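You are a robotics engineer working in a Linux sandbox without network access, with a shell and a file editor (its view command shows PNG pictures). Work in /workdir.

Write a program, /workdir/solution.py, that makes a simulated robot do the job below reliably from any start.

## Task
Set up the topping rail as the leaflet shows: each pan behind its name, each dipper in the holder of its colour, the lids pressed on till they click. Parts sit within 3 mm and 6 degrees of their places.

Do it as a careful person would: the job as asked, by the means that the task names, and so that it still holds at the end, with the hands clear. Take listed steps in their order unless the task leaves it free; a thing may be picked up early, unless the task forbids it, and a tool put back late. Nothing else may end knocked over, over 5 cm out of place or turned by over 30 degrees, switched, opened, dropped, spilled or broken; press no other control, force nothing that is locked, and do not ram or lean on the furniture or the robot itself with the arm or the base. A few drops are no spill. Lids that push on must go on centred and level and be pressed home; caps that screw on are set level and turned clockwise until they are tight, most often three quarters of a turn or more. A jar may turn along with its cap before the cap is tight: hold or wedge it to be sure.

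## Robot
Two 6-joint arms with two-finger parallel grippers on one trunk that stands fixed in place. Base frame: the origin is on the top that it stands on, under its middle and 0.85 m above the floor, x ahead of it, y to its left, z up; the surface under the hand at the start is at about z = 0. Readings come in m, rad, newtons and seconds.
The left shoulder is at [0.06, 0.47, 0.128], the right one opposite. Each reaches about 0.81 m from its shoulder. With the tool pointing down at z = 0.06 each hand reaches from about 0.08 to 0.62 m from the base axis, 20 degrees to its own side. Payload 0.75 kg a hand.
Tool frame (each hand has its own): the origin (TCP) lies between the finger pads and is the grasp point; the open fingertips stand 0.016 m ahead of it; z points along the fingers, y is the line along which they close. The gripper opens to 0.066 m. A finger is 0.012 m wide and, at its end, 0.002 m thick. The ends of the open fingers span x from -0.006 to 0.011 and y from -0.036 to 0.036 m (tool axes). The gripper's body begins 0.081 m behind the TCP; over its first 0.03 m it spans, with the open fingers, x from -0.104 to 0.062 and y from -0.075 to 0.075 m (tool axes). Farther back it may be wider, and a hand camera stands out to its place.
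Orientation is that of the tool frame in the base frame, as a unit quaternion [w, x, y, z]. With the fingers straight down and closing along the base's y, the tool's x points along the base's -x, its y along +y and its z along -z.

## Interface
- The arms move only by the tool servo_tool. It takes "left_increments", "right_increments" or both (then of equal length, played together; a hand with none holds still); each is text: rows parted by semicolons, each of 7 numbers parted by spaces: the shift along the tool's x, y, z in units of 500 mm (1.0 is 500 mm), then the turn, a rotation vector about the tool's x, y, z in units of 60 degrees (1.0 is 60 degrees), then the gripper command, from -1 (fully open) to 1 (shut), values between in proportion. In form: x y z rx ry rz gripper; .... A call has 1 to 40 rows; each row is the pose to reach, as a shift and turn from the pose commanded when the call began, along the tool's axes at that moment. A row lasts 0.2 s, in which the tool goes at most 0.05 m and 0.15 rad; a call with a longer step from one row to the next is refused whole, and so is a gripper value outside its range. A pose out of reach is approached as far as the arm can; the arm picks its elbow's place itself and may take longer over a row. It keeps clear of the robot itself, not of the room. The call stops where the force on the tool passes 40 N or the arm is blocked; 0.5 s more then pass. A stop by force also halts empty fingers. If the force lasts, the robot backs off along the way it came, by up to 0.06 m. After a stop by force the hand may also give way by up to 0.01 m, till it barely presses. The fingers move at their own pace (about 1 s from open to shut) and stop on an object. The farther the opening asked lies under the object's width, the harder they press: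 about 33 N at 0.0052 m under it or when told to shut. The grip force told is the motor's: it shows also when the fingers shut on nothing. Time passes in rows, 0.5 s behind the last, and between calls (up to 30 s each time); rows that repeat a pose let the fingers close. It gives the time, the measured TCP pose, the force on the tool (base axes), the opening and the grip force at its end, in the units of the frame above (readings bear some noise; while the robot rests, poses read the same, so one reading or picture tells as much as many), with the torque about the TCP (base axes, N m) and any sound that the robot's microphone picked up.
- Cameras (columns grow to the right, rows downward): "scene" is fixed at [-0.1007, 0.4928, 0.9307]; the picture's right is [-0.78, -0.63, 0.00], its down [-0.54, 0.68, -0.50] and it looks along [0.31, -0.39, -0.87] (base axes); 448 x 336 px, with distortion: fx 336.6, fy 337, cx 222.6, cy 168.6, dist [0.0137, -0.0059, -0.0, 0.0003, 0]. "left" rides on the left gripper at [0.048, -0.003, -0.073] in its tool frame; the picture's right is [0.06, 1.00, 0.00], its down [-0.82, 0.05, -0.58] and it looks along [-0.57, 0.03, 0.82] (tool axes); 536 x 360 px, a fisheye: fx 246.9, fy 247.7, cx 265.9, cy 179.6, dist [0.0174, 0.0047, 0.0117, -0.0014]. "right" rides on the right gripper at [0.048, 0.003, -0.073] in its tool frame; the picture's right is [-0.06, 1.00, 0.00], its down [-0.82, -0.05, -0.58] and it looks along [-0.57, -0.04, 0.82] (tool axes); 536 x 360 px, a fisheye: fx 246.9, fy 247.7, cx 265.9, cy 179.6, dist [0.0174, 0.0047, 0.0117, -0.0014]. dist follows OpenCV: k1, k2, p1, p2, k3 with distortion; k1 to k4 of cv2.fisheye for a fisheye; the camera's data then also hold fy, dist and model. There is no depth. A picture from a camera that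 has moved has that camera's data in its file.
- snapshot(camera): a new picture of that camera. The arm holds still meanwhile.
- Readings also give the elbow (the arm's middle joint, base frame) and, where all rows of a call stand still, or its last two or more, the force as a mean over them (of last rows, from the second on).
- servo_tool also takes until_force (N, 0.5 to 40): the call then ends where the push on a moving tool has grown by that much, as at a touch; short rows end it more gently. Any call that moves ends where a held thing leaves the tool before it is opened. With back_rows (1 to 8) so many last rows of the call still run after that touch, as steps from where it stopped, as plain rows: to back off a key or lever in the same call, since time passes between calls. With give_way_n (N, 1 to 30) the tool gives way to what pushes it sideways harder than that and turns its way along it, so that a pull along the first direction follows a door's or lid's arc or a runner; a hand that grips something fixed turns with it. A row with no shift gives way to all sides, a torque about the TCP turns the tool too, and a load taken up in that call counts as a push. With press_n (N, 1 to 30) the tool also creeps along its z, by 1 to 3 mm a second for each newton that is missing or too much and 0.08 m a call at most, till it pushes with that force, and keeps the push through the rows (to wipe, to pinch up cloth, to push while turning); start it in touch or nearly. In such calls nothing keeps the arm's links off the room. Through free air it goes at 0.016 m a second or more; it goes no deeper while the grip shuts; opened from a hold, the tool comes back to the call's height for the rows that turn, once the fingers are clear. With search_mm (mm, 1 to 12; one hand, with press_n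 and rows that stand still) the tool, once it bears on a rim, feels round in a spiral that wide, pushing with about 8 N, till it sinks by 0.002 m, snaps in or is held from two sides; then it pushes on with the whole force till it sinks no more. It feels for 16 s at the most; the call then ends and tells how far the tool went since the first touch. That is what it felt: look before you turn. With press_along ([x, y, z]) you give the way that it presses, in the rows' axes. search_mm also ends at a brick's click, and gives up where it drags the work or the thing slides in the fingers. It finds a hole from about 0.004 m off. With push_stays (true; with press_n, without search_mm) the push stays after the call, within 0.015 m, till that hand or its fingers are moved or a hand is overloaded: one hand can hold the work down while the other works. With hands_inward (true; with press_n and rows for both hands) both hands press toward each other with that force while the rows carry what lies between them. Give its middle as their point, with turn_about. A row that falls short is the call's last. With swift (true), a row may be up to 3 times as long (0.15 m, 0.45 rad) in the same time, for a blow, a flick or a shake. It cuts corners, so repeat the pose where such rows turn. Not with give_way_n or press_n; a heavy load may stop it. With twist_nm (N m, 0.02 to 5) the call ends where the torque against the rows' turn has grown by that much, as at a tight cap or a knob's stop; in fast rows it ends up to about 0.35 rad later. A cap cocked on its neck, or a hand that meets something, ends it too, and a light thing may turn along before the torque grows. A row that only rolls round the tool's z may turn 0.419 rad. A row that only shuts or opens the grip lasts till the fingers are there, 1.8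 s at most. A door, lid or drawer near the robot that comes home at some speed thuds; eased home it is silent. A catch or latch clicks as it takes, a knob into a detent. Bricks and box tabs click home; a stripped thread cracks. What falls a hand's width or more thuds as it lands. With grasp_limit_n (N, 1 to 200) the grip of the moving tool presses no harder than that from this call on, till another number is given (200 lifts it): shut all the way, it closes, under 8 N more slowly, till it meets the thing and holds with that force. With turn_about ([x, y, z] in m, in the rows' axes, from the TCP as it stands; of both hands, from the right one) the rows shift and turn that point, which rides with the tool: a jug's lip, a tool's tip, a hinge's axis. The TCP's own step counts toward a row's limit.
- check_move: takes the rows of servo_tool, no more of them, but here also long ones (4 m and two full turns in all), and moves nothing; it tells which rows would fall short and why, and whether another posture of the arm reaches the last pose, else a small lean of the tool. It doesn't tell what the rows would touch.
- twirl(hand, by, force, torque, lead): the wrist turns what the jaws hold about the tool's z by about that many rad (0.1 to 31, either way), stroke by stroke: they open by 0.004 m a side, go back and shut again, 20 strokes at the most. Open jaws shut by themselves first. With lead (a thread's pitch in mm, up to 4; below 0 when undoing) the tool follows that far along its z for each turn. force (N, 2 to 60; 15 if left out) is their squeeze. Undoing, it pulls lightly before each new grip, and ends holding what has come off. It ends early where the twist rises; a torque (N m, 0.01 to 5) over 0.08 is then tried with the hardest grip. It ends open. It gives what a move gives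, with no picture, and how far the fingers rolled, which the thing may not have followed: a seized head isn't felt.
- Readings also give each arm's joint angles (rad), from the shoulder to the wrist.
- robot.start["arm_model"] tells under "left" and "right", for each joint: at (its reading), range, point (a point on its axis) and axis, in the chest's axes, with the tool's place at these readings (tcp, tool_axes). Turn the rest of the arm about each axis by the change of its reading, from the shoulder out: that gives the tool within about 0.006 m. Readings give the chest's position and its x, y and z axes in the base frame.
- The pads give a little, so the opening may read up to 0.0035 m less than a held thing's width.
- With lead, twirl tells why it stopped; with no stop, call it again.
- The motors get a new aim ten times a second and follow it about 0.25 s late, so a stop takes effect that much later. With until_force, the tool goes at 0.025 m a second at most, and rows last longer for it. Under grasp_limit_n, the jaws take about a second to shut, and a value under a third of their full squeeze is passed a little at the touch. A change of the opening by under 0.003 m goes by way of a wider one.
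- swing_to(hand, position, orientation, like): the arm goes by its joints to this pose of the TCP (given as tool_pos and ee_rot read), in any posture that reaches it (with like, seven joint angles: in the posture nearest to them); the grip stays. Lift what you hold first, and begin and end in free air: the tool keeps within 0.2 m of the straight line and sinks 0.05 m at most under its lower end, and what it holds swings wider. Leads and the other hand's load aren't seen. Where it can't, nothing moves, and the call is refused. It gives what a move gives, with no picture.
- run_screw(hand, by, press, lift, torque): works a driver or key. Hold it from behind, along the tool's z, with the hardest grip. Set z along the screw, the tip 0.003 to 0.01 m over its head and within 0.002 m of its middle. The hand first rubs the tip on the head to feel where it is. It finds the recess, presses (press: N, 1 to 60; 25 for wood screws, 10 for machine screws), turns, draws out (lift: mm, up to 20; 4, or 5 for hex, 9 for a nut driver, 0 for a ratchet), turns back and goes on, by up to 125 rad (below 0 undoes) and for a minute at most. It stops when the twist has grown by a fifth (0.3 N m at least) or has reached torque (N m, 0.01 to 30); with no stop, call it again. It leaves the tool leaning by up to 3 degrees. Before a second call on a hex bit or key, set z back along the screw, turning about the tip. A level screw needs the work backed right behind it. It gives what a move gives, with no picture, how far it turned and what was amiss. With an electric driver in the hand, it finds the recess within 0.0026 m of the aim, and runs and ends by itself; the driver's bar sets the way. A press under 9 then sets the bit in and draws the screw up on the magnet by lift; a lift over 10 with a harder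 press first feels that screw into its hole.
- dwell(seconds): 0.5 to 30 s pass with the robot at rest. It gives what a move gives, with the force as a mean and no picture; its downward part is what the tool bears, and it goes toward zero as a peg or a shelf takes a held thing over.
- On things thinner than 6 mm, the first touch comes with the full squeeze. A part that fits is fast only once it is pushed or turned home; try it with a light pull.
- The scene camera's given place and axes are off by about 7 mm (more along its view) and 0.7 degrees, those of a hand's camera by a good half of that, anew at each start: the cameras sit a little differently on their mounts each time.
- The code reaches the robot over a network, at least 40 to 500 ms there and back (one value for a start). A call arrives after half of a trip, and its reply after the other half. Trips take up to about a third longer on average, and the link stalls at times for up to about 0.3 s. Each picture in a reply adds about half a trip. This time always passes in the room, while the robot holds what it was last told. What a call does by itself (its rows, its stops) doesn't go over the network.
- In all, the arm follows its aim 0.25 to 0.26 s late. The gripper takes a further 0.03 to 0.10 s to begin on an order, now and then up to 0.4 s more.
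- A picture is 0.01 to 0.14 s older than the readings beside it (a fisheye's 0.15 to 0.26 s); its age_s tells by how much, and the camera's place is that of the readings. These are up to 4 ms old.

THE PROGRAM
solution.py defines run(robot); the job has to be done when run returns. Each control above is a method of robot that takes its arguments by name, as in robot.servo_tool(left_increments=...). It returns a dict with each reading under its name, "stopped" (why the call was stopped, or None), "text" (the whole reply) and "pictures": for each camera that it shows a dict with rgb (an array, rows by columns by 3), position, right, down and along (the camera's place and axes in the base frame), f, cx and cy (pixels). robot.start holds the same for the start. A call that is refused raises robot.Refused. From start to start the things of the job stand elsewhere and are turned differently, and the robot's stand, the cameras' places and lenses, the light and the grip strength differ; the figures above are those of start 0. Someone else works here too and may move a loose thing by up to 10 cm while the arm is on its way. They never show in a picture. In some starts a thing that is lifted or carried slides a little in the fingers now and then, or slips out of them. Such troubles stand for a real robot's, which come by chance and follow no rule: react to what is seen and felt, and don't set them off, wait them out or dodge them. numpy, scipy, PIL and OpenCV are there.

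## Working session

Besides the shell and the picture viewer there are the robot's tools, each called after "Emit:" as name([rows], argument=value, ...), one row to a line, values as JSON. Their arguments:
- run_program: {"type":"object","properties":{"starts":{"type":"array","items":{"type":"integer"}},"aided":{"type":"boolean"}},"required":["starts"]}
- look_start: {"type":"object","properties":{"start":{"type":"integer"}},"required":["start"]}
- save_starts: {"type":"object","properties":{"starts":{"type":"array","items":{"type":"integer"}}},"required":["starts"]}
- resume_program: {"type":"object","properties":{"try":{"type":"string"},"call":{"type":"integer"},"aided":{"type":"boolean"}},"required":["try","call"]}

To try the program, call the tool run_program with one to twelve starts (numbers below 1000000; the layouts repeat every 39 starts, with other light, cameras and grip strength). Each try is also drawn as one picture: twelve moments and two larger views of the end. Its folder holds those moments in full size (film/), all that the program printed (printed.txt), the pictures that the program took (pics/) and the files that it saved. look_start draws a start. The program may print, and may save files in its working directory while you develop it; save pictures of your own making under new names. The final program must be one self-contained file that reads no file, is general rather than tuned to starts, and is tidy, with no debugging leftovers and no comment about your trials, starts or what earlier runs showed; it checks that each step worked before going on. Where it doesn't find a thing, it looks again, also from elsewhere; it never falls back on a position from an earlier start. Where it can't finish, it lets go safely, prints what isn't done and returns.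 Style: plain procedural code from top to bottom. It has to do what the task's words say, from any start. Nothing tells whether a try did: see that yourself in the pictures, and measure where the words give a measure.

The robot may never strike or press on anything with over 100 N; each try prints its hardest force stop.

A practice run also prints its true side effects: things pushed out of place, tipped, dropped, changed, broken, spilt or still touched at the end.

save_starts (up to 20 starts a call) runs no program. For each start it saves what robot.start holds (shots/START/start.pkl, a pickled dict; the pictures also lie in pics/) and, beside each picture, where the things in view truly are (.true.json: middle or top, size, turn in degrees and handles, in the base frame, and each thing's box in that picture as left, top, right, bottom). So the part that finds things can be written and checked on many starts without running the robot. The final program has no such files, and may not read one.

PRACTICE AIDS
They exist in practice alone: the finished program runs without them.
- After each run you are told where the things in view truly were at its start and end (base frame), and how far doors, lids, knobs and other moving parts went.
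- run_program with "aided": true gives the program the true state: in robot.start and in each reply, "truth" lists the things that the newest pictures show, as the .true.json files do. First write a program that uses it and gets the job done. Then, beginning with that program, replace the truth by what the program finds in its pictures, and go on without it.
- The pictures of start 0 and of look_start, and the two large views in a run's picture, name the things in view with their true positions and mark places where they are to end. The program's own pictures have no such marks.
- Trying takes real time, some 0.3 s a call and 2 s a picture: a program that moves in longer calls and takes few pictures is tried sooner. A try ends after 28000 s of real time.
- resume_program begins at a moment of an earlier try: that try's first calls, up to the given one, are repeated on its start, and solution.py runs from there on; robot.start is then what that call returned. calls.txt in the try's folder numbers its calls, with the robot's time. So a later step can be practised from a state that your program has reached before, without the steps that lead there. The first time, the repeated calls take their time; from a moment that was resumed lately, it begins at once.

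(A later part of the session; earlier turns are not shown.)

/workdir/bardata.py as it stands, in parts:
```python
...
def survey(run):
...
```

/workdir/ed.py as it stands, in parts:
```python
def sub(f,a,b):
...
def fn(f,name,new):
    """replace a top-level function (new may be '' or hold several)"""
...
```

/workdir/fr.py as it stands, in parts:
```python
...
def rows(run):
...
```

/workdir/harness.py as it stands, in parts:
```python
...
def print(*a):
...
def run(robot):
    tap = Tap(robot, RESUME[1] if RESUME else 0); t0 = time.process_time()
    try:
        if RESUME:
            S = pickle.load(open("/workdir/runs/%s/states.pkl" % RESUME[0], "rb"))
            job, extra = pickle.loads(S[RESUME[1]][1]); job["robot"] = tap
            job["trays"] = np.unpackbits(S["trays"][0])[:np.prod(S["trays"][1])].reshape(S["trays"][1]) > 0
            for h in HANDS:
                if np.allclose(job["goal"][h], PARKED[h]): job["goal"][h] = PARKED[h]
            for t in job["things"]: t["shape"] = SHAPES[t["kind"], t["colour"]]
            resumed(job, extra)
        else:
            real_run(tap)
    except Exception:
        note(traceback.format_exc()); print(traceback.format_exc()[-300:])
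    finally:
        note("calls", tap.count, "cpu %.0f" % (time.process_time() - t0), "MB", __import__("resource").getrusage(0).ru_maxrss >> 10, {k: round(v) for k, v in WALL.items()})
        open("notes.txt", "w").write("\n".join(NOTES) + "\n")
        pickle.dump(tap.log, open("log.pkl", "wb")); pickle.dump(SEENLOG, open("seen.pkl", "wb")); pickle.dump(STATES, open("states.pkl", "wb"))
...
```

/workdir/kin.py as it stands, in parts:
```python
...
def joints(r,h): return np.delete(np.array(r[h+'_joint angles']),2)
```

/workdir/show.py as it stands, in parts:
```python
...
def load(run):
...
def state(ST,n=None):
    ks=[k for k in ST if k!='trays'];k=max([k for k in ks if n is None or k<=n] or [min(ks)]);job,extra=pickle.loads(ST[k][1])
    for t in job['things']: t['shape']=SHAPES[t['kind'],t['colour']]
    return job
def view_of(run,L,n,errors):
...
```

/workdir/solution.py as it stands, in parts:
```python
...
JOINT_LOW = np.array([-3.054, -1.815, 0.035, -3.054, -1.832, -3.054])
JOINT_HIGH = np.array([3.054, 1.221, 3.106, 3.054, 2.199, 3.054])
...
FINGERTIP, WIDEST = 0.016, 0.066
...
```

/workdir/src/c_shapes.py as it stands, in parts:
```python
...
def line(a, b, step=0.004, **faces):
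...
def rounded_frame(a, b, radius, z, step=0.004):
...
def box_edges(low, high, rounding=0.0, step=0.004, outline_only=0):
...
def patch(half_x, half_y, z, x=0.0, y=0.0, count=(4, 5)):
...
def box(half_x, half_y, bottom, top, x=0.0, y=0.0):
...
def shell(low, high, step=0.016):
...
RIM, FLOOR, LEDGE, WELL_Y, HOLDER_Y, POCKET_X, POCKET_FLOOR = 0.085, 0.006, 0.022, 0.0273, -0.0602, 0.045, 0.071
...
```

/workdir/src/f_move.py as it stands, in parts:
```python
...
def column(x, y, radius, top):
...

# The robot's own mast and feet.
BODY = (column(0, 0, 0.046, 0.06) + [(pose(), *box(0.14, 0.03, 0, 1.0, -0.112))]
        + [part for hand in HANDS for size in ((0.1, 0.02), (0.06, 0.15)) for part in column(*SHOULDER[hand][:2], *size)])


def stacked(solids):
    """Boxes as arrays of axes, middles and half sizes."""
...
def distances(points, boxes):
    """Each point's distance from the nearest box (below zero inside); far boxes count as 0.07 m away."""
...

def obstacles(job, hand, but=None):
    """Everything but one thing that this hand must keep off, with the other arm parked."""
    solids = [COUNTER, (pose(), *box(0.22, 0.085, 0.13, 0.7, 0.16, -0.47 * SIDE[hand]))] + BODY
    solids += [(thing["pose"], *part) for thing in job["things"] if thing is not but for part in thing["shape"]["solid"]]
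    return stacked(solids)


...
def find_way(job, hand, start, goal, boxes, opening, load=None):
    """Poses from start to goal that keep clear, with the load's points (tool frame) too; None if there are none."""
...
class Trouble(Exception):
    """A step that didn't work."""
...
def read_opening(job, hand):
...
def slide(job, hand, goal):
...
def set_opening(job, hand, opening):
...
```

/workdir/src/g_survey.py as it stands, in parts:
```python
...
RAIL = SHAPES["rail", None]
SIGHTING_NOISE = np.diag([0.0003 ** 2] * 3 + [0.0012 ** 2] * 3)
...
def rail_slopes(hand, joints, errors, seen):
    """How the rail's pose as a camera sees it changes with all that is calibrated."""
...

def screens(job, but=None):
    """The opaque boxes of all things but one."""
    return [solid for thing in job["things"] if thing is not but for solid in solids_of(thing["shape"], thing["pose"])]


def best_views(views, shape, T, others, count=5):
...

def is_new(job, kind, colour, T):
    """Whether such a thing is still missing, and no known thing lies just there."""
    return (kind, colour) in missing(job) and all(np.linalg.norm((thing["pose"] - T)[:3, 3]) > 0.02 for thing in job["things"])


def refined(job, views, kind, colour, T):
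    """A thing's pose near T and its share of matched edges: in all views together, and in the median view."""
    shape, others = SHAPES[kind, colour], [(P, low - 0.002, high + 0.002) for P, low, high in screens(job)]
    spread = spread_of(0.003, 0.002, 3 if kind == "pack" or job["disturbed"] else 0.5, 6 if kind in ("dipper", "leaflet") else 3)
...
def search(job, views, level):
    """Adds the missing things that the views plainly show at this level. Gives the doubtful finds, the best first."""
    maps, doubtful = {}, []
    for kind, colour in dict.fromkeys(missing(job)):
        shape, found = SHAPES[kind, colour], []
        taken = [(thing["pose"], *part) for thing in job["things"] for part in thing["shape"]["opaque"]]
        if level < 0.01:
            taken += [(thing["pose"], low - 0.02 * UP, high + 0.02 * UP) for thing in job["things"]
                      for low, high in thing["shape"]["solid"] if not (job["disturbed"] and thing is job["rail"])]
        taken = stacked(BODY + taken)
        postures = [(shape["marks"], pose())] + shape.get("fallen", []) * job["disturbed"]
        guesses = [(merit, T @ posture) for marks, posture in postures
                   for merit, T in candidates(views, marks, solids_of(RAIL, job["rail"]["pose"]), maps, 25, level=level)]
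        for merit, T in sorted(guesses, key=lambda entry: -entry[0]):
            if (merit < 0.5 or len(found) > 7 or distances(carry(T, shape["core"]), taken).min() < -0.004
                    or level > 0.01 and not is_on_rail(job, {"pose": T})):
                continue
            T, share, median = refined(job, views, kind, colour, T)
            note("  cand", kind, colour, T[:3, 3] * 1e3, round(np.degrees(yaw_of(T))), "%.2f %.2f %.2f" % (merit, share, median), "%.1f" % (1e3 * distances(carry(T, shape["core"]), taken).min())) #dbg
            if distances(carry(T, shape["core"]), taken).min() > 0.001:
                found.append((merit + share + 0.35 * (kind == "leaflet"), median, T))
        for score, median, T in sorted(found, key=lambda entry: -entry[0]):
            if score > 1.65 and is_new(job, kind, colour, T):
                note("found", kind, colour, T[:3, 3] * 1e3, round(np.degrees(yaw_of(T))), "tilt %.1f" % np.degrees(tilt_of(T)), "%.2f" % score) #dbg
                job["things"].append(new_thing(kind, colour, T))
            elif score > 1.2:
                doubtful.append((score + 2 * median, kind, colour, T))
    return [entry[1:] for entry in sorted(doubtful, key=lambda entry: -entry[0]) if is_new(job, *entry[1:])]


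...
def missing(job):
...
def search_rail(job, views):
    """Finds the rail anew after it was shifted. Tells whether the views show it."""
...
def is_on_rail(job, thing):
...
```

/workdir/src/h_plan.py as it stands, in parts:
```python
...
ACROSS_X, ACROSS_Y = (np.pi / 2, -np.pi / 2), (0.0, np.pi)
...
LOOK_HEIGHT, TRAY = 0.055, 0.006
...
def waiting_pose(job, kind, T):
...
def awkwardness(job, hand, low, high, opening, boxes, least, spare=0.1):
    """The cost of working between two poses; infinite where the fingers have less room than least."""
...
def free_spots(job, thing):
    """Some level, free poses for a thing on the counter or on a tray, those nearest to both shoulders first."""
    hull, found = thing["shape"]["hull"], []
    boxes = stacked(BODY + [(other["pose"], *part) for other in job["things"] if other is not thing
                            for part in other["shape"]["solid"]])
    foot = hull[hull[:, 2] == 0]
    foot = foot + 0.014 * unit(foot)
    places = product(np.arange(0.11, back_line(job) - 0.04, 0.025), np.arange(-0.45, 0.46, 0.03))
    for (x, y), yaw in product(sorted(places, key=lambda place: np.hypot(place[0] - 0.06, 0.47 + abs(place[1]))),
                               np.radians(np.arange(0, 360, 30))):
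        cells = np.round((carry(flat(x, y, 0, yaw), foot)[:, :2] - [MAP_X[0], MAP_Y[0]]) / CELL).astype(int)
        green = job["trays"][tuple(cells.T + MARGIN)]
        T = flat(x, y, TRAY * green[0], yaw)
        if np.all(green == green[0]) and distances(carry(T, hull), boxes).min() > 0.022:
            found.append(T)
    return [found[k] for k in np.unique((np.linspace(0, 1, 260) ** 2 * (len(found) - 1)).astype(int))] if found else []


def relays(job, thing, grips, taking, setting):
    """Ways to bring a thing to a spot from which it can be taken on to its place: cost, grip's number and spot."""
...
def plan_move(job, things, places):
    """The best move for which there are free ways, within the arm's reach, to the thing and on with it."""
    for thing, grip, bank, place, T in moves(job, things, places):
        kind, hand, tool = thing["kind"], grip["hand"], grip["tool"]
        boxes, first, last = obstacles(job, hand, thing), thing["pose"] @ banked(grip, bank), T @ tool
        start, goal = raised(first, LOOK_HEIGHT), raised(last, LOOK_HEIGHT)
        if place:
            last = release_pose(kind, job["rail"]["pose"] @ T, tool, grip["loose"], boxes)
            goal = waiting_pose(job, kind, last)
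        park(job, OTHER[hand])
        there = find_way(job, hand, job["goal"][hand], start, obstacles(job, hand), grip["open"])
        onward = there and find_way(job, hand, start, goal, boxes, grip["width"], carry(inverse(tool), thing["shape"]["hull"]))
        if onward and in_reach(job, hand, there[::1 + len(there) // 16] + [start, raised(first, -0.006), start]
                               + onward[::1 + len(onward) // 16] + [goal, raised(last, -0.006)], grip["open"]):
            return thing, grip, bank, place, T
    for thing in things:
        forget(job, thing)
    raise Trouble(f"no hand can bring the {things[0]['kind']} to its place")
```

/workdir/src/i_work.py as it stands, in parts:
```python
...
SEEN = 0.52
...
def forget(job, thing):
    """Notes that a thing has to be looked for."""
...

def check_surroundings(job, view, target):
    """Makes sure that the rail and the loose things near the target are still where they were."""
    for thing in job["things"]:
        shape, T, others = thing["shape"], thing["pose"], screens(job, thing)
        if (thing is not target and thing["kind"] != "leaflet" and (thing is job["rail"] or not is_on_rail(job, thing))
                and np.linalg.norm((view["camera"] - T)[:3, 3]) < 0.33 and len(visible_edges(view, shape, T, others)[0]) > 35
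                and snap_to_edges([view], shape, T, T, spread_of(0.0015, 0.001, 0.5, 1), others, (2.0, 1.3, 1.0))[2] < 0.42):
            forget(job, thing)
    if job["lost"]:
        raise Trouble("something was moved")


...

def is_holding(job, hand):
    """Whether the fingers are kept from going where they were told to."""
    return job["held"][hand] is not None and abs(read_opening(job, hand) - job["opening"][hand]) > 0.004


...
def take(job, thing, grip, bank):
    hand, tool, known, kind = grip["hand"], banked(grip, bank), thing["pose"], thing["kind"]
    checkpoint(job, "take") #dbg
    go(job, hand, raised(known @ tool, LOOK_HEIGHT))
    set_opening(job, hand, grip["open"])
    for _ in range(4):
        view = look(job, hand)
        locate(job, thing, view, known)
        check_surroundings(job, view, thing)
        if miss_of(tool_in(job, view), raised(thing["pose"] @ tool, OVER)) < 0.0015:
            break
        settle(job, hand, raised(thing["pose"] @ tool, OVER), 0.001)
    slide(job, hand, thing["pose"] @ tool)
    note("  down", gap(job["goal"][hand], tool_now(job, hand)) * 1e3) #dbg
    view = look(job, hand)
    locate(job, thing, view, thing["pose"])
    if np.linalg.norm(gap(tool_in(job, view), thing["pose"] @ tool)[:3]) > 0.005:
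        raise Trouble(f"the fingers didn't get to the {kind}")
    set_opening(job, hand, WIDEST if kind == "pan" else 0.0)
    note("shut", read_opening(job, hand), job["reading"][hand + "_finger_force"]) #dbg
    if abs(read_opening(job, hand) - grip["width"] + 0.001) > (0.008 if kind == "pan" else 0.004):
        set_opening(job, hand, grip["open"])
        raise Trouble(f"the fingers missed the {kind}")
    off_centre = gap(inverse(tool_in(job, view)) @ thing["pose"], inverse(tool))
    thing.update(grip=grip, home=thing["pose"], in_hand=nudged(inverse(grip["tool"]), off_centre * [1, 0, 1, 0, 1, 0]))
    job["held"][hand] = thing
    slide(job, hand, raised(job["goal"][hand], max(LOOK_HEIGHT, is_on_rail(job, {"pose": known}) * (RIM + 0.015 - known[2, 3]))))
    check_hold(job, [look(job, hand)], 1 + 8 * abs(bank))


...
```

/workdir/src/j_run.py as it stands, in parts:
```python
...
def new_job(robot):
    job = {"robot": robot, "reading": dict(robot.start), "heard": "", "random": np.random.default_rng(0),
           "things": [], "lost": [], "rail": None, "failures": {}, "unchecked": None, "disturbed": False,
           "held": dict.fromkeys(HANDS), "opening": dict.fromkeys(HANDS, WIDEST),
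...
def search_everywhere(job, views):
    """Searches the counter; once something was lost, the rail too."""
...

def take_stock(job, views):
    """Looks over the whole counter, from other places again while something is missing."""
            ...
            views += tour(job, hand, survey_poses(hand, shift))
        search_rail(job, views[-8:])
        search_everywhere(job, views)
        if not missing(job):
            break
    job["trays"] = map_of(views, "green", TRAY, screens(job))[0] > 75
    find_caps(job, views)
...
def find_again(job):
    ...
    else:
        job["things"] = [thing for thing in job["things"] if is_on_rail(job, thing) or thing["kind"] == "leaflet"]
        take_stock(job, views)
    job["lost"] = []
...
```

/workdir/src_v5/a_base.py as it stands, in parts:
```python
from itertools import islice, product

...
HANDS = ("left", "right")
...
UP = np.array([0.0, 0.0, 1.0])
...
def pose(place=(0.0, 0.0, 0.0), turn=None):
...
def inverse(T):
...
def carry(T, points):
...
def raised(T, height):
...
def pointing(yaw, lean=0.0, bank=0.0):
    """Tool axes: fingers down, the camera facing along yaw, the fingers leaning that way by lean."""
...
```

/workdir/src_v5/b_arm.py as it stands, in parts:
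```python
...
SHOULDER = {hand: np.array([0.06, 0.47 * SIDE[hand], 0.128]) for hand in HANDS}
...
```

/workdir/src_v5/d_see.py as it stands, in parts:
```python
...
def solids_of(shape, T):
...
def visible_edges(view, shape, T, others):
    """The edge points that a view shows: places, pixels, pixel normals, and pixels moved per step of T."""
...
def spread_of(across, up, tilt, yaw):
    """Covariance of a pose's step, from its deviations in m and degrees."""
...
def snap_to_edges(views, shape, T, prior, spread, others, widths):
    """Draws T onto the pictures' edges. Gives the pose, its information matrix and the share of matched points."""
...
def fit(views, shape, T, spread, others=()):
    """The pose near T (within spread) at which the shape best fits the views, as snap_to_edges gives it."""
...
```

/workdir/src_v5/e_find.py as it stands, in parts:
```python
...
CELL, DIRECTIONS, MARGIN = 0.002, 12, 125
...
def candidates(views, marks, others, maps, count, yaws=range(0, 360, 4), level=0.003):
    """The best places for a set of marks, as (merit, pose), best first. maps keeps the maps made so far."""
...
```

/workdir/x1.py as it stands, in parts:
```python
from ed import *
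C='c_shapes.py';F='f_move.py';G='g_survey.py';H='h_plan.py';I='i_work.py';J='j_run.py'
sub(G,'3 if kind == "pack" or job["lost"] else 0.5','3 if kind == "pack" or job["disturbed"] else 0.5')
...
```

```bash
cd /workdir; export OMP_NUM_THREADS=1 OPENBLAS_NUM_THREADS=1; cat ed.py; cp -r src src_v6
python3 - <<'E'
from ed import *
sub('f_move.py','''# The robot's own mast and feet.
BODY = (column(0, 0, 0.046, 0.06) + [(pose(), *box(0.14, 0.03, 0, 1.0, -0.112))]
        + [part for hand in HANDS for size in ((0.1, 0.02), (0.06, 0.15)) for part in column(*SHOULDER[hand][:2], *size)])
''','''# The robot's own mast and posts, and with them the flat plates that the posts stand on.
POSTS = (column(0, 0, 0.046, 0.06) + [(pose(), *box(0.14, 0.03, 0, 1.0, -0.112))]
         + [part for hand in HANDS for part in column(*SHOULDER[hand][:2], 0.06, 0.15)])
BODY = POSTS + [part for hand in HANDS for part in column(*SHOULDER[hand][:2], 0.1, 0.02)]
''')
sub('g_survey.py','taken = stacked(BODY + taken)','taken = stacked(taken + (POSTS if job["disturbed"] else BODY))')
E
cat > x5.py <<'E'
from show import *
import lib
run='023_start154';L,S,ST=load(run);job=state(ST,176);job['disturbed']=True
print([(t['kind'],t['pose'][:2,3]) for t in job['things']], missing(job))
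V=[view_of(run,L,n,job['errors']) for n in (181,183,185,187)]
print(search(job,V,.003))
print(missing(job))
E
python3 x5.py
```

```text
def sub(f,a,b):
    s=open('/workdir/src/'+f).read();assert s.count(a)==1,(f,s.count(a),a);open('/workdir/src/'+f,'w').write(s.replace(a,b))
def fn(f,name,new):
    """replace a top-level function (new may be '' or hold several)"""
    import re
    s=open('/workdir/src/'+f).read();m=re.search(r'^def %s\(.*?(?=^\S|\Z)'%name,s,re.S|re.M);assert m,(f,name)
    tail='\n\n\n' if m.end()<len(s) or s.endswith('\n\n') else '\n'
    open('/workdir/src/'+f,'w').write(s[:m.start()]+(new.strip('\n')+tail if new.strip() else '')+s[m.end():])
[('rail', array([ 0.3 , -0.06])), ('leaflet', array([ 0.53, -0.06])), ('pan', array([0.36, 0.19])), ('pan', array([0.22, 0.33])), ('pan', array([0.36, 0.31])), ('pack', array([0.32, 0.  ])), ('pack', array([ 0.33, -0.12])), ('lid', array([ 0.39, -0.32])), ('lid', array([ 0.39, -0.44])), ('lid', array([ 0.24, -0.45])), ('dipper', array([ 0.24, -0.27])), ('dipper', array([ 0.3 , -0.26])), ('dipper', array([ 0.18, -0.27])), ('bar', array([ 0.45, -0.07]))] [('bar', None)]
  cand bar None [ 102.43 -354.64    1.91] 172 0.78 0.83 0.81 23.6
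  cand bar None [  -6.39 -410.14    2.07] 142 0.60 0.50 0.48 23.1
  cand bar None [ 13.45 -70.97   1.77] 62 0.57 0.36 0.34 5.0
  cand bar None [ 105.75 -331.22    2.01] 172 0.56 0.61 0.56 47.1
  cand bar None [ 285.93 -225.02    1.79] 89 0.55 0.43 0.41 11.5
  cand bar None [  22.05 -377.18    0.03] 134 0.54 0.44 0.42 28.8
  cand bar None [ 211.42 -182.38    4.05] 175 0.54 0.53 0.48 -2.5
  cand bar None [ 118.52 -394.27    1.75] 17 0.54 0.36 0.33 14.8
  cand bar None [ 125.78 -470.27    3.89] 179 0.53 0.39 0.39 0.8
  cand bar None [ 221.37 -504.81   -4.42] 89 0.53 0.58 0.55 5.6
[('bar', None, array([[-0.99, -0.14, -0.02,  0.1 ],
       [ 0.14, -0.99, -0.01, -0.35],
       [-0.02, -0.01,  1.  ,  0.  ],
       [ 0.  ,  0.  ,  0.  ,  1.  ]]))]
[('bar', None)]
```

```bash
cd /workdir; grep -n "isn't in the hand\|missed the\|didn't get to\|was stopped\|no free way\|bears on\|doesn't go into\|can't be set\|no room\|no hand" runs/0{19,20,21,23}_*/notes.txt | grep TROUBLE | cut -c1-140; echo; grep -n -B7 -A12 "TROUBLE.*isn't in the hand" runs/021_start132/notes.txt | grep -v "settle\|cand\|Trying" | cut -c1-170 | head -70
```

```text
runs/019_start39/notes.txt:577:TROUBLE 632 the dipper isn't in the hand as it should be
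runs/019_start42/notes.txt:137:TROUBLE 138 the pack can't be set in with this grip
runs/019_start67/notes.txt:166:TROUBLE 200 the fingers didn't get to the pack
runs/021_start123/notes.txt:528:TROUBLE 570 the dipper can't be set in with this grip
runs/021_start126/notes.txt:181:TROUBLE 184 no hand can bring the bar to its place
runs/021_start126/notes.txt:199:TROUBLE 207 no hand can bring the bar to its place
runs/021_start126/notes.txt:260:TROUBLE 298 the right arm was stopped: stopped in row 11 (right hand): the held thing left the tool; the com
runs/021_start126/notes.txt:327:TROUBLE 394 the right arm was stopped: stopped in row 9 (right hand): the held thing left the tool; the comm
runs/021_start126/notes.txt:346:TROUBLE 412 no hand can bring the bar to its place
runs/021_start132/notes.txt:126:TROUBLE 128 the right arm was stopped: stopped in row 10 (right hand): the held thing left the tool; the com
runs/021_start132/notes.txt:230:TROUBLE 247 the left arm was stopped: stopped in row 9 (left hand): the held thing left the tool; the comman
runs/021_start132/notes.txt:250:TROUBLE 274 the left arm was stopped: stopped in row 11 (left hand): the held thing left the tool; the comma
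runs/021_start132/notes.txt:367:TROUBLE 407 the fingers didn't get to the bar
runs/023_start152/notes.txt:323:TROUBLE 351 the pan can't be set in with this grip
```

```bash
cd /workdir; f(){ sed -n "$2" runs/$1/notes.txt | grep -v "settle\|  cand\|Trying" | cut -c1-185; echo ...; }; f 021_start132 119,140p; f 021_start132 223,268p; f 021_start132 360,372p; echo; f 021_start126 250,275p; f 021_start126 320,346p
```

```text
locate pack 124 0.85 [ 0.6 -0.6 -0.1 -0.1  2.5 -1.5] [144.5  98.2  -0.4]
  down [-0.2  0.1  1.4  2.8 -1.2  3.6]
locate pack 126 0.85 [-0.1 -0.3 -0.  -1.2  2.5 -0.2] [144.5  97.9  -0.4]
shut 0.0534 26.1
STOP 128 right stopped in row 10 (right hand): the held thing left the tool; the commanded pose is now the measured one []
TROUBLE 128 the right arm was stopped: stopped in row 10 (right hand): the held thing left the tool; the commanded pose is now the measured one
FORGET pack None [144.8  98.6  50.6]
found pack None [145.5  99.8  -0.1] 95 tilt 1.7 1.91
cap [ 1.3 -0.8]
plan pack [1.6]
MOVE pack left call 142 [145.5  99.8  -0.1] to [62.6 27.3  6. ] tool [-45.6   0.   25.4] [ 0.5 -0.  -0.8] bank 0
locate pack 146 0.88 [-0.3 -0.5  0.1  5.8  2.2  0.6] [145.2  99.3  -0. ]
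locate pack 150 0.87 [-0.1 -0.9 -0.1  4.2 -4.9  1.6] [145.4  98.9  -0.1]
...
locate bar 241 0.87 [-1.1  0.4 -0.3 -1.7 -1.6 -1. ] [134.  -49.3   0.2]
  down [-1.   1.5 -1.7 -1.   0.7  1.6]
locate bar 243 0.84 [-0.1  0.  -0.2  0.4  0.4  3.3] [133.9 -49.3  -0. ]
shut 0.0129 25.7
hold bar 246 0.80 [ 0.8 -0.  -0.2  0.3  8.4 -1.9]
STOP 247 left stopped in row 9 (left hand): the held thing left the tool; the commanded pose is now the measured one []
TROUBLE 247 the left arm was stopped: stopped in row 9 (left hand): the held thing left the tool; the commanded pose is now the measured one
FORGET bar None [175.7 -40.2 110.7]
found bar None [138.9 -55.1   2.1] 42 tilt 1.7 1.87
plan bar [0.6 0.1 0.  0.1]
MOVE bar left call 263 [138.9 -55.1   2.1] to [-45.   27.3  71. ] tool [ 0.  -2.5 20. ] [ 0.  0. -1.] bank 0
locate bar 267 0.84 [ -1.2   0.5  -0.4   1.3   1.  -10.8] [137.7 -54.6   1.7]
locate bar 270 0.78 [ -1.1   0.7  -0.3   0.8   0.5 -13.7] [137.8 -54.4   1.7]
  down [-0.4 -0.9  1.6 -6.2 -3.  -0.9]
locate bar 272 0.74 [ 0.7 -0.5 -0.5  1.4  1.4  7.8] [138.5 -54.9   1.2]
shut 0.0129 26.2
STOP 274 left stopped in row 11 (left hand): the held thing left the tool; the commanded pose is now the measured one []
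TROUBLE 274 the left arm was stopped: stopped in row 11 (left hand): the held thing left the tool; the commanded pose is now the measured one
FORGET bar None [140.  -56.4  54.5]
way right 4 0.3175651981439839
found bar None [141.5 -54.9   4.6] 43 tilt 6.1 1.73
plan bar [0.6 0.1 0.  0.1]
MOVE bar left call 291 [141.5 -54.9   4.6] to [-45.   27.3  71. ] tool [ 0.   9.5 20. ] [ 0.  0. -1.] bank 0
locate bar 295 0.74 [-2.6  1.  -1.3  5.6  4.5  0.9] [138.9 -53.8   3.2]
locate bar 298 0.71 [-4.2  2.8 -0.6  1.9  1.3 -3.3] [137.3 -52.    4. ]
locate bar 301 0.71 [-1.4  0.1 -0.1 -0.6 -1.  -3.6] [140.  -54.8   4.4]
...
locate bar 401 0.82 [  0.6   1.   -0.3  -0.   -0.8 -22.9] [377.6  -8.6  81.2]
locate bar 405 0.81 [  0.3   0.9  -1.2  -0.   -3.9 -19.4] [377.3  -8.6  80.3]
  down [  1.2  -1.6  -5.1 -13.2  -0.1  -2.3]
locate bar 407 0.76 [ 0.6 -0.3 -0.2 -0.3 -0.9  5.7] [378.   -8.9  80. ]
TROUBLE 407 the fingers didn't get to the bar
plan bar [0.2]
MOVE bar right call 410 [378.   -8.9  80. ] to [45.  27.3 71. ] tool [ -0.  -12.9  21.4] [ 0.   0.2 -1. ] bank 0
locate bar 414 0.78 [-0.2  0.3  0.5  0.  -4.3 -8.2] [377.7  -8.6  80.5]
...

plan bar [0.]
MOVE bar right call 288 [ 375.8 -254.7   70.5] to [45.  27.3 71. ] tool [ 0.   2.5 20. ] [ 0.  0. -1.] bank 0
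locate bar 291 0.69 [-0.5  0.5 -0.3 -1.6 -0.1 22.1] [ 375.3 -254.2   70.2]
locate bar 294 0.60 [ 0.2  0.8 -0.2  0.  -0.1 21.5] [ 375.9 -253.8   70.2]
  down [ 0.3 -0.4  0.1  4.4 -1.6 -5.5]
locate bar 296 0.53 [  0.7  -0.8  -0.1  -0.5   0.6 -21.7] [ 376.6 -254.6   70.1]
shut 0.0141 22.2
STOP 298 right stopped in row 11 (right hand): the held thing left the tool; the commanded pose is now the measured one []
TROUBLE 298 the right arm was stopped: stopped in row 11 (right hand): the held thing left the tool; the commanded pose is now the measured one
FORGET bar None [ 378.8 -256.2  123.4]
...
locate bar 390 0.61 [ 0.1 -0.  -0.1 -0.5  0.3 -9.6] [ 374.  -259.7   71. ]
  down [-0.7 -0.4 -0.9 -0.7  2.8 -4.9]
locate bar 392 0.56 [ 0.6  0.2 -0.4 -0.1 -0.8 -4.1] [ 374.6 -259.5   70.5]
shut 0.0141 22.0
STOP 394 right stopped in row 9 (right hand): the held thing left the tool; the commanded pose is now the measured one []
TROUBLE 394 the right arm was stopped: stopped in row 9 (right hand): the held thing left the tool; the commanded pose is now the measured one
FORGET bar None [ 375.7 -261.4  116.4]
found bar None [ 567.5 -235.4   -3.9] 5 tilt 3.3 1.49
plan bar [inf]
relay [] 0
FORGET bar None [ 567.5 -235.4   -3.9]
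TROUBLE 412 no hand can bring the bar to its place
...
```

```bash
cd /workdir; export OMP_NUM_THREADS=1 OPENBLAS_NUM_THREADS=1; python3 - <<'E'
import json,glob,numpy as np,collections
R=collections.defaultdict(list)
for s in range(39):
    T={}
    for f in glob.glob(f'shots/{s}/**/*.true.json',recursive=True):
        d=json.load(open(f)); d=d if isinstance(d,list) else d.get('things',d)
        for t in d:
            if 'centre' in t: T[t['name'],tuple(t['centre'])]=t
    lf=[t['centre'][0]-.0965 for t in T.values() if 'leaflet' in t['name']]
    for t in T.values(): R[t['name']].append(t['centre'][:2]+[t['centre'][0]-lf[0] if lf else np.nan])
for k,v in R.items():
    v=np.array(v);print(k[:30].ljust(30),len(v),np.nanmin(v,0).round(2),np.nanmax(v,0).round(2))
E
```

```text
topping rail                   39 [ 0.27 -0.12 -0.21] [ 0.39  0.05 -0.2 ]
tapioca pan                    39 [ 0.35  0.12 -0.14] [ 0.47  0.34 -0.13]
dipper                         117 [ 0.16 -0.37 -0.32] [ 0.38 -0.15 -0.16]
mango jelly pan                39 [ 0.19  0.26 -0.31] [ 0.31  0.46 -0.28]
red bean pan                   39 [ 0.34  0.25 -0.15] [ 0.46  0.46 -0.13]
ice pack                       78 [ 0.02 -0.15 -0.41] [ 0.52  0.46 -0.25]
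support bar                    78 [ 0.06 -0.62 -0.43] [ 0.61  0.05 -0.25]
pan lid                        117 [ 0.22 -0.54 -0.26] [ 0.46 -0.21 -0.07]
right topping tray             34 [ 0.28 -0.43 -0.19] [ 0.37 -0.26 -0.19]
left topping tray              34 [ 0.28  0.23 -0.22] [ 0.38  0.39 -0.22]
water pitcher lid              4 [0.57 0.44  nan] [0.62 0.44  nan]
water pitcher                  4 [0.55 0.44  nan] [0.6  0.44  nan]
topping rail leaflet           2 [0.63 0.07 0.1 ] [0.65 0.09 0.1 ]<stdin>:12: RuntimeWarning: All-NaN slice encountered
```

```bash
cd /workdir; python3 - <<'E'
from ed import *
fn('g_survey.py','is_new','''
def is_new(job, kind, colour, T):
    """Whether such a thing is still missing, no known thing lies just there, and it wasn't twice tried for in vain."""
    def near(things):
        return sum(np.linalg.norm((thing["pose"] - T)[:3, 3]) < 0.02 for thing in things)

    return (kind, colour) in missing(job) and near(job["things"]) == 0 and near(job["in_vain"]) < 2
''')
sub('j_run.py','"things": [], "lost": [], "rail": None,','"things": [], "lost": [], "in_vain": [], "rail": None,')
sub('h_plan.py','''    for thing in things:
        forget(job, thing)
    raise''','''    for thing in things:
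        job["in_vain"].append(thing)
        forget(job, thing)
    raise''')
sub('i_work.py','''        set_opening(job, hand, grip["open"])
        raise Trouble(f"the fingers missed the {kind}")''','''        if not is_blocked(job, hand):
            job["in_vain"].append(thing)
        set_opening(job, hand, grip["open"])
        forget(job, thing)
        raise Trouble(f"the fingers missed the {kind}")''')
fn('i_work.py','is_holding','''
def is_blocked(job, hand):
    """Whether the fingers are kept from going where they were told to."""
    return abs(read_opening(job, hand) - job["opening"][hand]) > 0.004


def is_holding(job, hand):
    return job["held"][hand] is not None and is_blocked(job, hand)
''')
fn('i_work.py','check_surroundings','''
def share_in_place(job, thing, views):
    """The share of a thing's edges that the views show where it is believed to be."""
    shape, T, others = thing["shape"], thing["pose"], screens(job, thing)
    views, spread = best_views(views, shape, T, others), spread_of(0.0015, 0.001, 0.5, 1)
    return snap_to_edges(views, shape, T, T, spread, others, (2.0, 1.3, 1.0))[2]


def is_loose(job, thing):
    return thing["kind"] != "leaflet" and not is_on_rail(job, thing)


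def check_surroundings(job, view, target):
    """Makes sure that the rail and the loose things near the target are still where they were."""
    for thing in job["things"]:
        if (thing is not target and (thing is job["rail"] or is_loose(job, thing))
                and np.linalg.norm((view["camera"] - thing["pose"])[:3, 3]) < 0.33
                and len(visible_edges(view, thing["shape"], thing["pose"], screens(job, thing))[0]) > 35
                and share_in_place(job, thing, [view]) < 0.42):
            forget(job, thing)
    if job["lost"]:
        raise Trouble("something was moved")
''')
sub('j_run.py','''        search_rail(job, views[-8:])
        search_everywhere(job, views)
''','''        search_rail(job, views[-8:])
        job["things"] = [thing for thing in job["things"]
                         if not is_loose(job, thing) or share_in_place(job, thing, views) > SEEN]
        search_everywhere(job, views)
''')
sub('j_run.py','''        job["things"] = [thing for thing in job["things"] if is_on_rail(job, thing) or thing["kind"] == "leaflet"]
        take_stock(job, views)''','''        take_stock(job, views)''')
E
cat > x6.py <<'E'
from bardata import *
for run in sys.argv[1:]:
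    run=run.split('/')[-1];job,V,tr=survey(run)
    print(run[9:],' '.join('%s%.2f'%(t['kind'][0],share_in_place(job,t,V)) for t in job['things'] if is_loose(job,t)),flush=True)
E
export OMP_NUM_THREADS=1 OPENBLAS_NUM_THREADS=1; time python3 x6.py runs/023_*
```

```text
141 p0.74 p0.73 p0.86 p0.79 l0.86 l0.80 l0.80 d0.85 d0.82 d0.81 b0.88 b0.88 p0.83
142 p0.84 p0.81 p0.83 p0.90 p0.87 l0.89 l0.84 l0.80 d0.88 d0.86 d0.88 b0.88 b0.87
143 p0.76 p0.78 p0.78 p0.94 p0.88 l0.85 l0.82 l0.77 d0.83 d0.85 d0.82 b0.84 b0.85
144 p0.83 p0.83 p0.83 p0.90 p0.86 l0.88 l0.90 d0.88 d0.88 d0.89 b0.94 b0.89 l0.89
146 p0.80 p0.82 p0.79 p0.93 p0.82 l0.88 l0.85 l0.83 d0.87 d0.89 d0.85 b0.86 b0.87
148 p0.76 p0.80 p0.80 p0.87 p0.89 l0.86 l0.88 l0.82 d0.86 d0.87 d0.89 b0.90 b0.88
149 p0.80 p0.78 p0.79 p0.85 p0.87 l0.88 l0.85 l0.82 d0.87 d0.85 d0.87 b0.94 b0.90
150 p0.85 p0.85 p0.85 p0.89 p0.80 l0.82 l0.82 l0.83 d0.84 d0.84 d0.85 b0.86 b0.77
151 p0.77 p0.78 p0.76 p0.86 p0.86 l0.89 l0.86 l0.82 d0.88 d0.87 d0.87 b0.90 b0.85
152 p0.84 p0.82 p0.83 p0.93 p0.89 l0.90 l0.91 l0.83 d0.91 d0.87 d0.89 b0.89 b0.78
153 p0.83 p0.80 p0.81 p0.85 p0.87 l0.84 l0.85 l0.84 d0.89 d0.86 d0.88 b0.89 b0.85
154 p0.83 p0.77 p0.85 p0.90 p0.82 l0.88 l0.81 l0.81 d0.86 d0.84 d0.85 b0.89 b0.75
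real	0m34.881s
user	0m32.509s
sys	0m1.124s
```

```bash
cd /workdir; for f in src/*.py; do awk -v f=$f '!/#dbg$/ && length>120 {print f":"NR":"length}' $f; done | wc -l; for f in src/*.py; do awk -v f=$(basename $f) '!/#dbg$/ && length>120 {print f":"NR": "$0}' $f; done | cut -c1-175
```

```text
26
c_shapes.py:45:                 rows.append(line(a, b, np.broadcast_to(step, 3)[k], first=np.eye(3)[i] * (2 * u - 1), second=np.eye(3)[j] * (2 * v - 1),
c_shapes.py:141:     return {"edges": bevelled_edges(*body, 0.0008, (0.0016, 0.005, 0.004)), "opaque": [box(0.0064, 0.0564, 0.0006, 0.0134)], "solid": [body],
c_shapes.py:159:             "marks": [("edge", rounded_frame(*plate, PLATE, 0.01), 0.6), ("edge", rounded_frame(*plug, PLATE, 0.01), 0.3),
c_shapes.py:169:     around = np.vstack([patch(0.017, 0.017, 0.007, y=0.035, count=(2, 4)), patch(0.004, 0.01, 0.007, y=-0.005, count=(2, 2))])
c_shapes.py:177:     rows = [circle(0, 0, 0.0297, 0.0183, 1, 1), circle(0, 0, 0.0005, 0.0188, -1, 1, 1), box_edges(*grip, 0.0022, 0.003, 1)]
c_shapes.py:182:     return {"edges": np.vstack(rows), "opaque": [box(0.006, 0.004, 0.073, 0.113, y=GRIP_Y), box(0.013, 0.013, 0, 0.027)],
c_shapes.py:194:     entry["core"] = np.vstack([shell(0.8 * low + 0.2 * high, 0.2 * low + 0.8 * high, 0.02) for low, high in entry["solid"]])
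d_see.py:34:             "blue": soft_step((b - r) / total, 0.12, 0.22), "green": soft_step((g - np.maximum(r, b)) / total, 0.03, 0.08),
e_find.py:53:                 layer = round((yaw + np.arctan2(row[4], row[3])) / np.pi * DIRECTIONS) % DIRECTIONS if name == "edge" else 0
f_move.py:3: HAND_BODY = np.vstack([shell(*part) for part in (box(0.032, 0.076, -0.108, -0.078, 0.002), box(0.028, 0.03, -0.15, -0.11, -0.01),
f_move.py:39:     solids += [(thing["pose"], *part) for thing in job["things"] if thing is not but for part in thing["shape"]["solid"]]
f_move.py:64:     slack = min(np.minimum(joints - JOINT_LOW, JOINT_HIGH - joints).min() - 0.03, (joints[2] - 0.4) / 2, joints[4] - 0.2)
f_move.py:122:     hang = FINGERTIP + 0.025 if load is None else max(FINGERTIP, *(T[2, 3] - carry(T, load)[:, 2].min() for T in (start, goal)))
g_survey.py:111:                     J = rail_slopes(hand, view["joints"], job["errors"][hand], inverse(view["camera"]) @ rail["pose"])[1]
g_survey.py:112:                     T, information, share = fit([view], RAIL, rail["pose"], 2 * J @ covariance @ J.T + 9 * SIGHTING_NOISE)
g_survey.py:190:     spread = spread_of(0.003, 0.002, 3 if kind == "pack" or job["disturbed"] else 0.5, 6 if kind in ("dipper", "leaflet") else 3)
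g_survey.py:208:                    for merit, T in candidates(views, marks, solids_of(RAIL, job["rail"]["pose"]), maps, 25, level=level)]
h_plan.py:14:     "bar": {"grips": [((0, y, 0.004), yaw, 0.014) for y in (-0.04, -0.024, -0.012, 0, 0.012, 0.024, 0.04) for yaw in ACROSS_X],
h_plan.py:20:     "lid": {"grips": [((0, 0, 0.012), yaw, 0.0128) for yaw in ACROSS_X] + [((0, 0, 0.012), yaw, 0.0386) for yaw in ACROSS_Y],
h_plan.py:41:         tool = pose(point + 0.006 * abs(np.sin(lean)) * UP, pointing(yaw, lean)) @ pose((-0.0025, 0, rules["depth"] - FINGERTIP))
h_plan.py:57:     """The tool's pose for letting a thing go. An ice pack is too deep for the fingers: its far end is set down first."""
h_plan.py:174:         options += [(cost + 0.8, k, None, spot) for cost, k, spot in relays(job, things[i], grips, taking[i], setting[j].min(1))]
h_plan.py:191:         onward = there and find_way(job, hand, start, goal, boxes, grip["width"], carry(inverse(tool), thing["shape"]["hull"]))
i_work.py:190:     slide(job, hand, raised(job["goal"][hand], max(LOOK_HEIGHT, is_on_rail(job, {"pose": known}) * (RIM + 0.015 - known[2, 3]))))
i_work.py:230:     depth = next((depth for depth in np.arange(0, 0.4, 0.002) if distances(hull - depth * UP, boxes).min() < 0.002), 0.0)
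i_work.py:247:     if awkwardness(job, hand, T, waiting_pose(job, kind, T), opening, obstacles(job, hand, thing), -0.001, 0.0) == np.inf:
```

```bash
cd /workdir; cp -r src /tmp/src_pre; python3 - <<'E'
from ed import *
sub('a_base.py','from itertools import islice, product','''"""Sets up the topping rail: ice packs, support bars, pans, lids and dippers, in the leaflet's order.

The arms are first calibrated on pictures of the rail, and the hand cameras survey the counter. Each part is then
located from close by, gripped, measured in the hand, lined up against the rail in the same picture, set in and
inspected. What is moved, slips or sits badly is looked for and done again.
"""
from itertools import product''')
sub('c_shapes.py','''                rows.append(line(a, b, np.broadcast_to(step, 3)[k], first=np.eye(3)[i] * (2 * u - 1), second=np.eye(3)[j] * (2 * v - 1),
                                 rounding=rounding, outline_only=outline_only))''','''                rows.append(line(a, b, np.broadcast_to(step, 3)[k], first=np.eye(3)[i] * (2 * u - 1),
                                 second=np.eye(3)[j] * (2 * v - 1), rounding=rounding, outline_only=outline_only))''')
sub('c_shapes.py','''(0.0016, 0.005, 0.004)), "opaque": [box(0.0064, 0.0564, 0.0006, 0.0134)], "solid": [body],''','''(0.0016, 0.005, 0.004)),
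            "opaque": [box(0.0064, 0.0564, 0.0006, 0.0134)], "solid": [body],''')
sub('c_shapes.py','''PLATE, 0.01), 0.6), ("edge", rounded_frame(*plug''','''PLATE, 0.01), 0.6),
                      ("edge", rounded_frame(*plug''')
sub('c_shapes.py','''count=(2, 4)), patch(0.004, 0.01''','''count=(2, 4)),
                        patch(0.004, 0.01''')
sub('c_shapes.py','''-1, 1, 1), box_edges(*grip''','''-1, 1, 1),
            box_edges(*grip''')
sub('c_shapes.py','''    return {"edges": np.vstack(rows), "opaque": [box(0.006,''','''    return {"edges": np.vstack(rows),
            "opaque": [box(0.006,''')
sub('c_shapes.py','''0.8 * high, 0.02) for low, high''','''0.8 * high, 0.02)
                               for low, high''')
sub('d_see.py','''0.12, 0.22), "green"''','''0.12, 0.22),
            "green"''')
sub('e_find.py','''                layer = round((yaw + np.arctan2(row[4], row[3])) / np.pi * DIRECTIONS) % DIRECTIONS if name == "edge" else 0
''','''                layer = round((yaw + np.arctan2(row[4], row[3])) / np.pi * DIRECTIONS) % len(maps[key])
''')
sub('f_move.py','''HAND_BODY = np.vstack([shell(*part) for part in (box(0.032, 0.076, -0.108, -0.078, 0.002), box(0.028, 0.03, -0.15, -0.11, -0.01),
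                                                 box(0.032, 0.024, -0.135, -0.083, -0.073),
                                                 box(0.014, 0.012, -0.097, -0.069, 0.048))])''','''HAND_BODY = np.vstack([shell(*box(*size)) for size in (
    (0.032, 0.076, -0.108, -0.078, 0.002), (0.028, 0.03, -0.15, -0.11, -0.01),
    (0.032, 0.024, -0.135, -0.083, -0.073), (0.014, 0.012, -0.097, -0.069, 0.048))])''')
sub('f_move.py','''    solids += [(thing["pose"], *part) for thing in job["things"] if thing is not but for part in thing["shape"]["solid"]]
    return stacked(solids)''','''    return stacked(solids + boxes_of(job, "solid", but))''')
sub('f_move.py','''def obstacles(job''','''def boxes_of(job, sort, but=None):
    """The solid or the opaque boxes of all things but one."""
    return [(thing["pose"], *part) for thing in job["things"] if thing is not but for part in thing["shape"][sort]]


def obstacles(job''')
fn('g_survey.py','screens','''
def screens(job, but=None):
    return boxes_of(job, "opaque", but)
''')
sub('g_survey.py','''taken = [(thing["pose"], *part) for thing in job["things"] for part in thing["shape"]["opaque"]]''','''taken = screens(job)''')
sub('h_plan.py','''    boxes = stacked(BODY + [(other["pose"], *part) for other in job["things"] if other is not thing
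                            for part in other["shape"]["solid"]])''','''    boxes = stacked(BODY + boxes_of(job, "solid", thing))''')
sub('f_move.py','''    slack = min(np.minimum(joints - JOINT_LOW, JOINT_HIGH - joints).min() - 0.03, (joints[2] - 0.4) / 2, joints[4] - 0.2)''','''    to_limits = np.minimum(joints - JOINT_LOW, JOINT_HIGH - joints).min()
    slack = min(to_limits - 0.03, (joints[2] - 0.4) / 2, joints[4] - 0.2)''')
sub('f_move.py','''    hang = FINGERTIP + 0.025 if load is None else max(FINGERTIP, *(T[2, 3] - carry(T, load)[:, 2].min() for T in (start, goal)))
''','''    hang = FINGERTIP + 0.025
    if load is not None:
        hang = max(FINGERTIP, *(T[2, 3] - carry(T, load)[:, 2].min() for T in (start, goal)))
''')
sub('g_survey.py','''                    J = rail_slopes(hand, view["joints"], job["errors"][hand], inverse(view["camera"]) @ rail["pose"])[1]
                    T, information, share = fit([view], RAIL, rail["pose"], 2 * J @ covariance @ J.T + 9 * SIGHTING_NOISE)''','''                    expected = inverse(view["camera"]) @ rail["pose"]
                    J = rail_slopes(hand, view["joints"], job["errors"][hand], expected)[1]
                    spread = 2 * J @ covariance @ J.T + 9 * SIGHTING_NOISE
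                    T, information, share = fit([view], RAIL, rail["pose"], spread)''')
sub('g_survey.py','''    spread = spread_of(0.003, 0.002, 3 if kind == "pack" or job["disturbed"] else 0.5, 6 if kind in ("dipper", "leaflet") else 3)
''','''    tilt = 3 if kind == "pack" or job["disturbed"] else 0.5
    spread = spread_of(0.003, 0.002, tilt, 6 if kind in ("dipper", "leaflet") else 3)
''')
sub('g_survey.py','''    maps, doubtful = {}, []
''','''    maps, doubtful, walls = {}, [], solids_of(RAIL, job["rail"]["pose"])
''')
sub('g_survey.py','''candidates(views, marks, solids_of(RAIL, job["rail"]["pose"]), maps, 25, level=level)''','''candidates(views, marks, walls, maps, 25, level=level)''')
sub('h_plan.py','''(-0.04, -0.024, -0.012, 0, 0.012, 0.024, 0.04) for yaw in ACROSS_X],''','''(-0.04, -0.024, -0.012, 0, 0.012, 0.024, 0.04)
                      for yaw in ACROSS_X],''')
sub('h_plan.py','''for yaw in ACROSS_X] + [((0, 0, 0.012), yaw, 0.0386)''','''for yaw in ACROSS_X]
            + [((0, 0, 0.012), yaw, 0.0386)''')
sub('h_plan.py','''        tool = pose(point + 0.006 * abs(np.sin(lean)) * UP, pointing(yaw, lean)) @ pose((-0.0025, 0, rules["depth"] - FINGERTIP))
''','''        tips = pose(point + 0.006 * abs(np.sin(lean)) * UP, pointing(yaw, lean))
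        tool = tips @ pose((-0.0025, 0, rules["depth"] - FINGERTIP))
''')
sub('h_plan.py','''An ice pack is too deep for the fingers: its far end is set down first.''','''An ice pack lies too deep for the fingers: one end goes down first.''')
sub('h_plan.py','''        options += [(cost + 0.8, k, None, spot) for cost, k, spot in relays(''','''        options += [(cost + 0.8, k, None, spot)
                    for cost, k, spot in relays(''')
sub('h_plan.py','''        onward = there and find_way(job, hand, start, goal, boxes, grip["width"], carry(inverse(tool), thing["shape"]["hull"]))
''','''        load = carry(inverse(tool), thing["shape"]["hull"])
        onward = there and find_way(job, hand, start, goal, boxes, grip["width"], load)
''')
sub('i_work.py','''    slide(job, hand, raised(job["goal"][hand], max(LOOK_HEIGHT, is_on_rail(job, {"pose": known}) * (RIM + 0.015 - known[2, 3]))))
''','''    over_rim = RIM + 0.015 - known[2, 3] if is_on_rail(job, {"pose": known}) else 0.0
    slide(job, hand, raised(job["goal"][hand], max(LOOK_HEIGHT, over_rim)))
''')
sub('i_work.py','''    depth = next((depth for depth in np.arange(0, 0.4, 0.002) if distances(hull - depth * UP, boxes).min() < 0.002), 0.0)
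    slide(job, hand, raised(job["goal"][hand], -depth))''','''    depths = (depth for depth in np.arange(0, 0.4, 0.002) if distances(hull - depth * UP, boxes).min() < 0.002)
    slide(job, hand, raised(job["goal"][hand], -next(depths, 0.0)))''')
sub('i_work.py','''    if awkwardness(job, hand, T, waiting_pose(job, kind, T), opening, obstacles(job, hand, thing), -0.001, 0.0) == np.inf:''','''    boxes = obstacles(job, hand, thing)
    if awkwardness(job, hand, T, waiting_pose(job, kind, T), opening, boxes, -0.001, 0.0) == np.inf:''')
E
cat > build.py <<'E'
import sys,glob
s='\n\n\n'.join(open(f).read().strip('\n') for f in sorted(glob.glob('/workdir/src/*.py')))+'\n'
if sys.argv[1]=='final': s=''.join(l for l in s.splitlines(True) if not l.rstrip().endswith('#dbg'))
else:
    s+=open('/workdir/harness.py').read()
    for f in sys.argv[2:]: s+=open(f).read()
open('/workdir/solution.py','w').write(s);compile(s,'solution.py','exec');print(len(s.splitlines()),'lines')
E
cat > lint.py <<'E'
import ast,builtins,re,symtable
s=open('solution.py').read();t=ast.parse(s)
names=[n for n in ast.walk(t) if isinstance(n,ast.Name)]
top=symtable.symtable(s,'s','exec');defined={x.get_name() for x in top.get_symbols() if x.is_assigned() or x.is_imported()}
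def walk(tb):
    for x in tb.get_symbols():
        if x.is_global() and x.is_referenced() and x.get_name() not in defined and not hasattr(builtins,x.get_name()): print('UNDEFINED',x.get_name(),tb.get_name())
    for c in tb.get_children(): walk(c)
walk(top)
for d in sorted(defined):
    if not any(n.id==d and isinstance(n.ctx,ast.Load) for n in names): print('unused global',d)
for f in ast.walk(t):
    if isinstance(f,ast.FunctionDef):
        ns=[n for n in ast.walk(f) if isinstance(n,ast.Name)];ld={n.id for n in ns if isinstance(n.ctx,ast.Load)}
        for v in {n.id for n in ns if isinstance(n.ctx,ast.Store)}|{a.arg for a in f.args.args}:
            if v not in ld and v!='_': print('unused',v,'in',f.name)
for i,l in enumerate(s.splitlines(),1):
    if len(l)>120 or l!=l.rstrip(): print('line',i,len(l))
print('4 blanks',len(re.findall('\n\n\n\n',s)),'dbg',len(re.findall('dbg|note\(|seen\(|checkpoint|open\(',s)))
E
python3 build.py final; python3 lint.py
```

```text
1943 lines
unused global run
4 blanks 0 dbg 0/workdir/lint.py:19: SyntaxWarning: invalid escape sequence '\('
  print('4 blanks',len(re.findall('\n\n\n\n',s)),'dbg',len(re.findall('dbg|note\(|seen\(|checkpoint|open\(',s)))
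```

```bash
cd /workdir; python3 - <<'E'
from ed import *
sub('e_find.py','''                layer = round((yaw + np.arctan2(row[4], row[3])) / np.pi * DIRECTIONS) % len(maps[key])
''','''                angle = yaw + np.arctan2(row[4], row[3]) if name == "edge" else 0.0
                layer = round(angle / np.pi * DIRECTIONS) % DIRECTIONS
''')
E
export OMP_NUM_THREADS=1 OPENBLAS_NUM_THREADS=1; python3 x2.py runs/023_start150 | cut -c1-400; python3 build.py final; python3 lint.py 2>/dev/null
```

```text
1944 lines
unused global run
4 blanks 0 dbg 0
Traceback (most recent call last):
  File "/workdir/x2.py", line 6, in <module>
    D=search(job,V,.003)
  File "src/g_survey.py", line 220, in search
    if score > 1.65 and is_new(job, kind, colour, T):
                        ~~~~~~^^^^^^^^^^^^^^^^^^^^^^
  File "src/g_survey.py", line 185, in is_new
    return (kind, colour) in missing(job) and near(job["things"]) == 0 and near(job["in_vain"]) < 2
                                                                                ~~~^^^^^^^^^^^
KeyError: 'in_vain'
```

```bash
cd /workdir; sed -i "s/    for t in job\['things'\]: t\['shape'\]=SHAPES\[t\['kind'\],t\['colour'\]\]/&\n    job.setdefault('in_vain',[])/" show.py; sed -i 's/job\["robot"\] = tap$/job["robot"] = tap; job.setdefault("in_vain", [])/' harness.py; export OMP_NUM_THREADS=1 OPENBLAS_NUM_THREADS=1; python3 x2.py runs/023_start150 | cut -c1-400; python3 build.py final; cp solution.py final_v1.py
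```

```text
150 missing [('bar', None)] bad [] leaf [array([ 0.51, -0.04])] [('bar', '*', np.float64(0.78), 4), ('bar', 'FALSE', np.float64(0.47), 4)]
1944 lines
```

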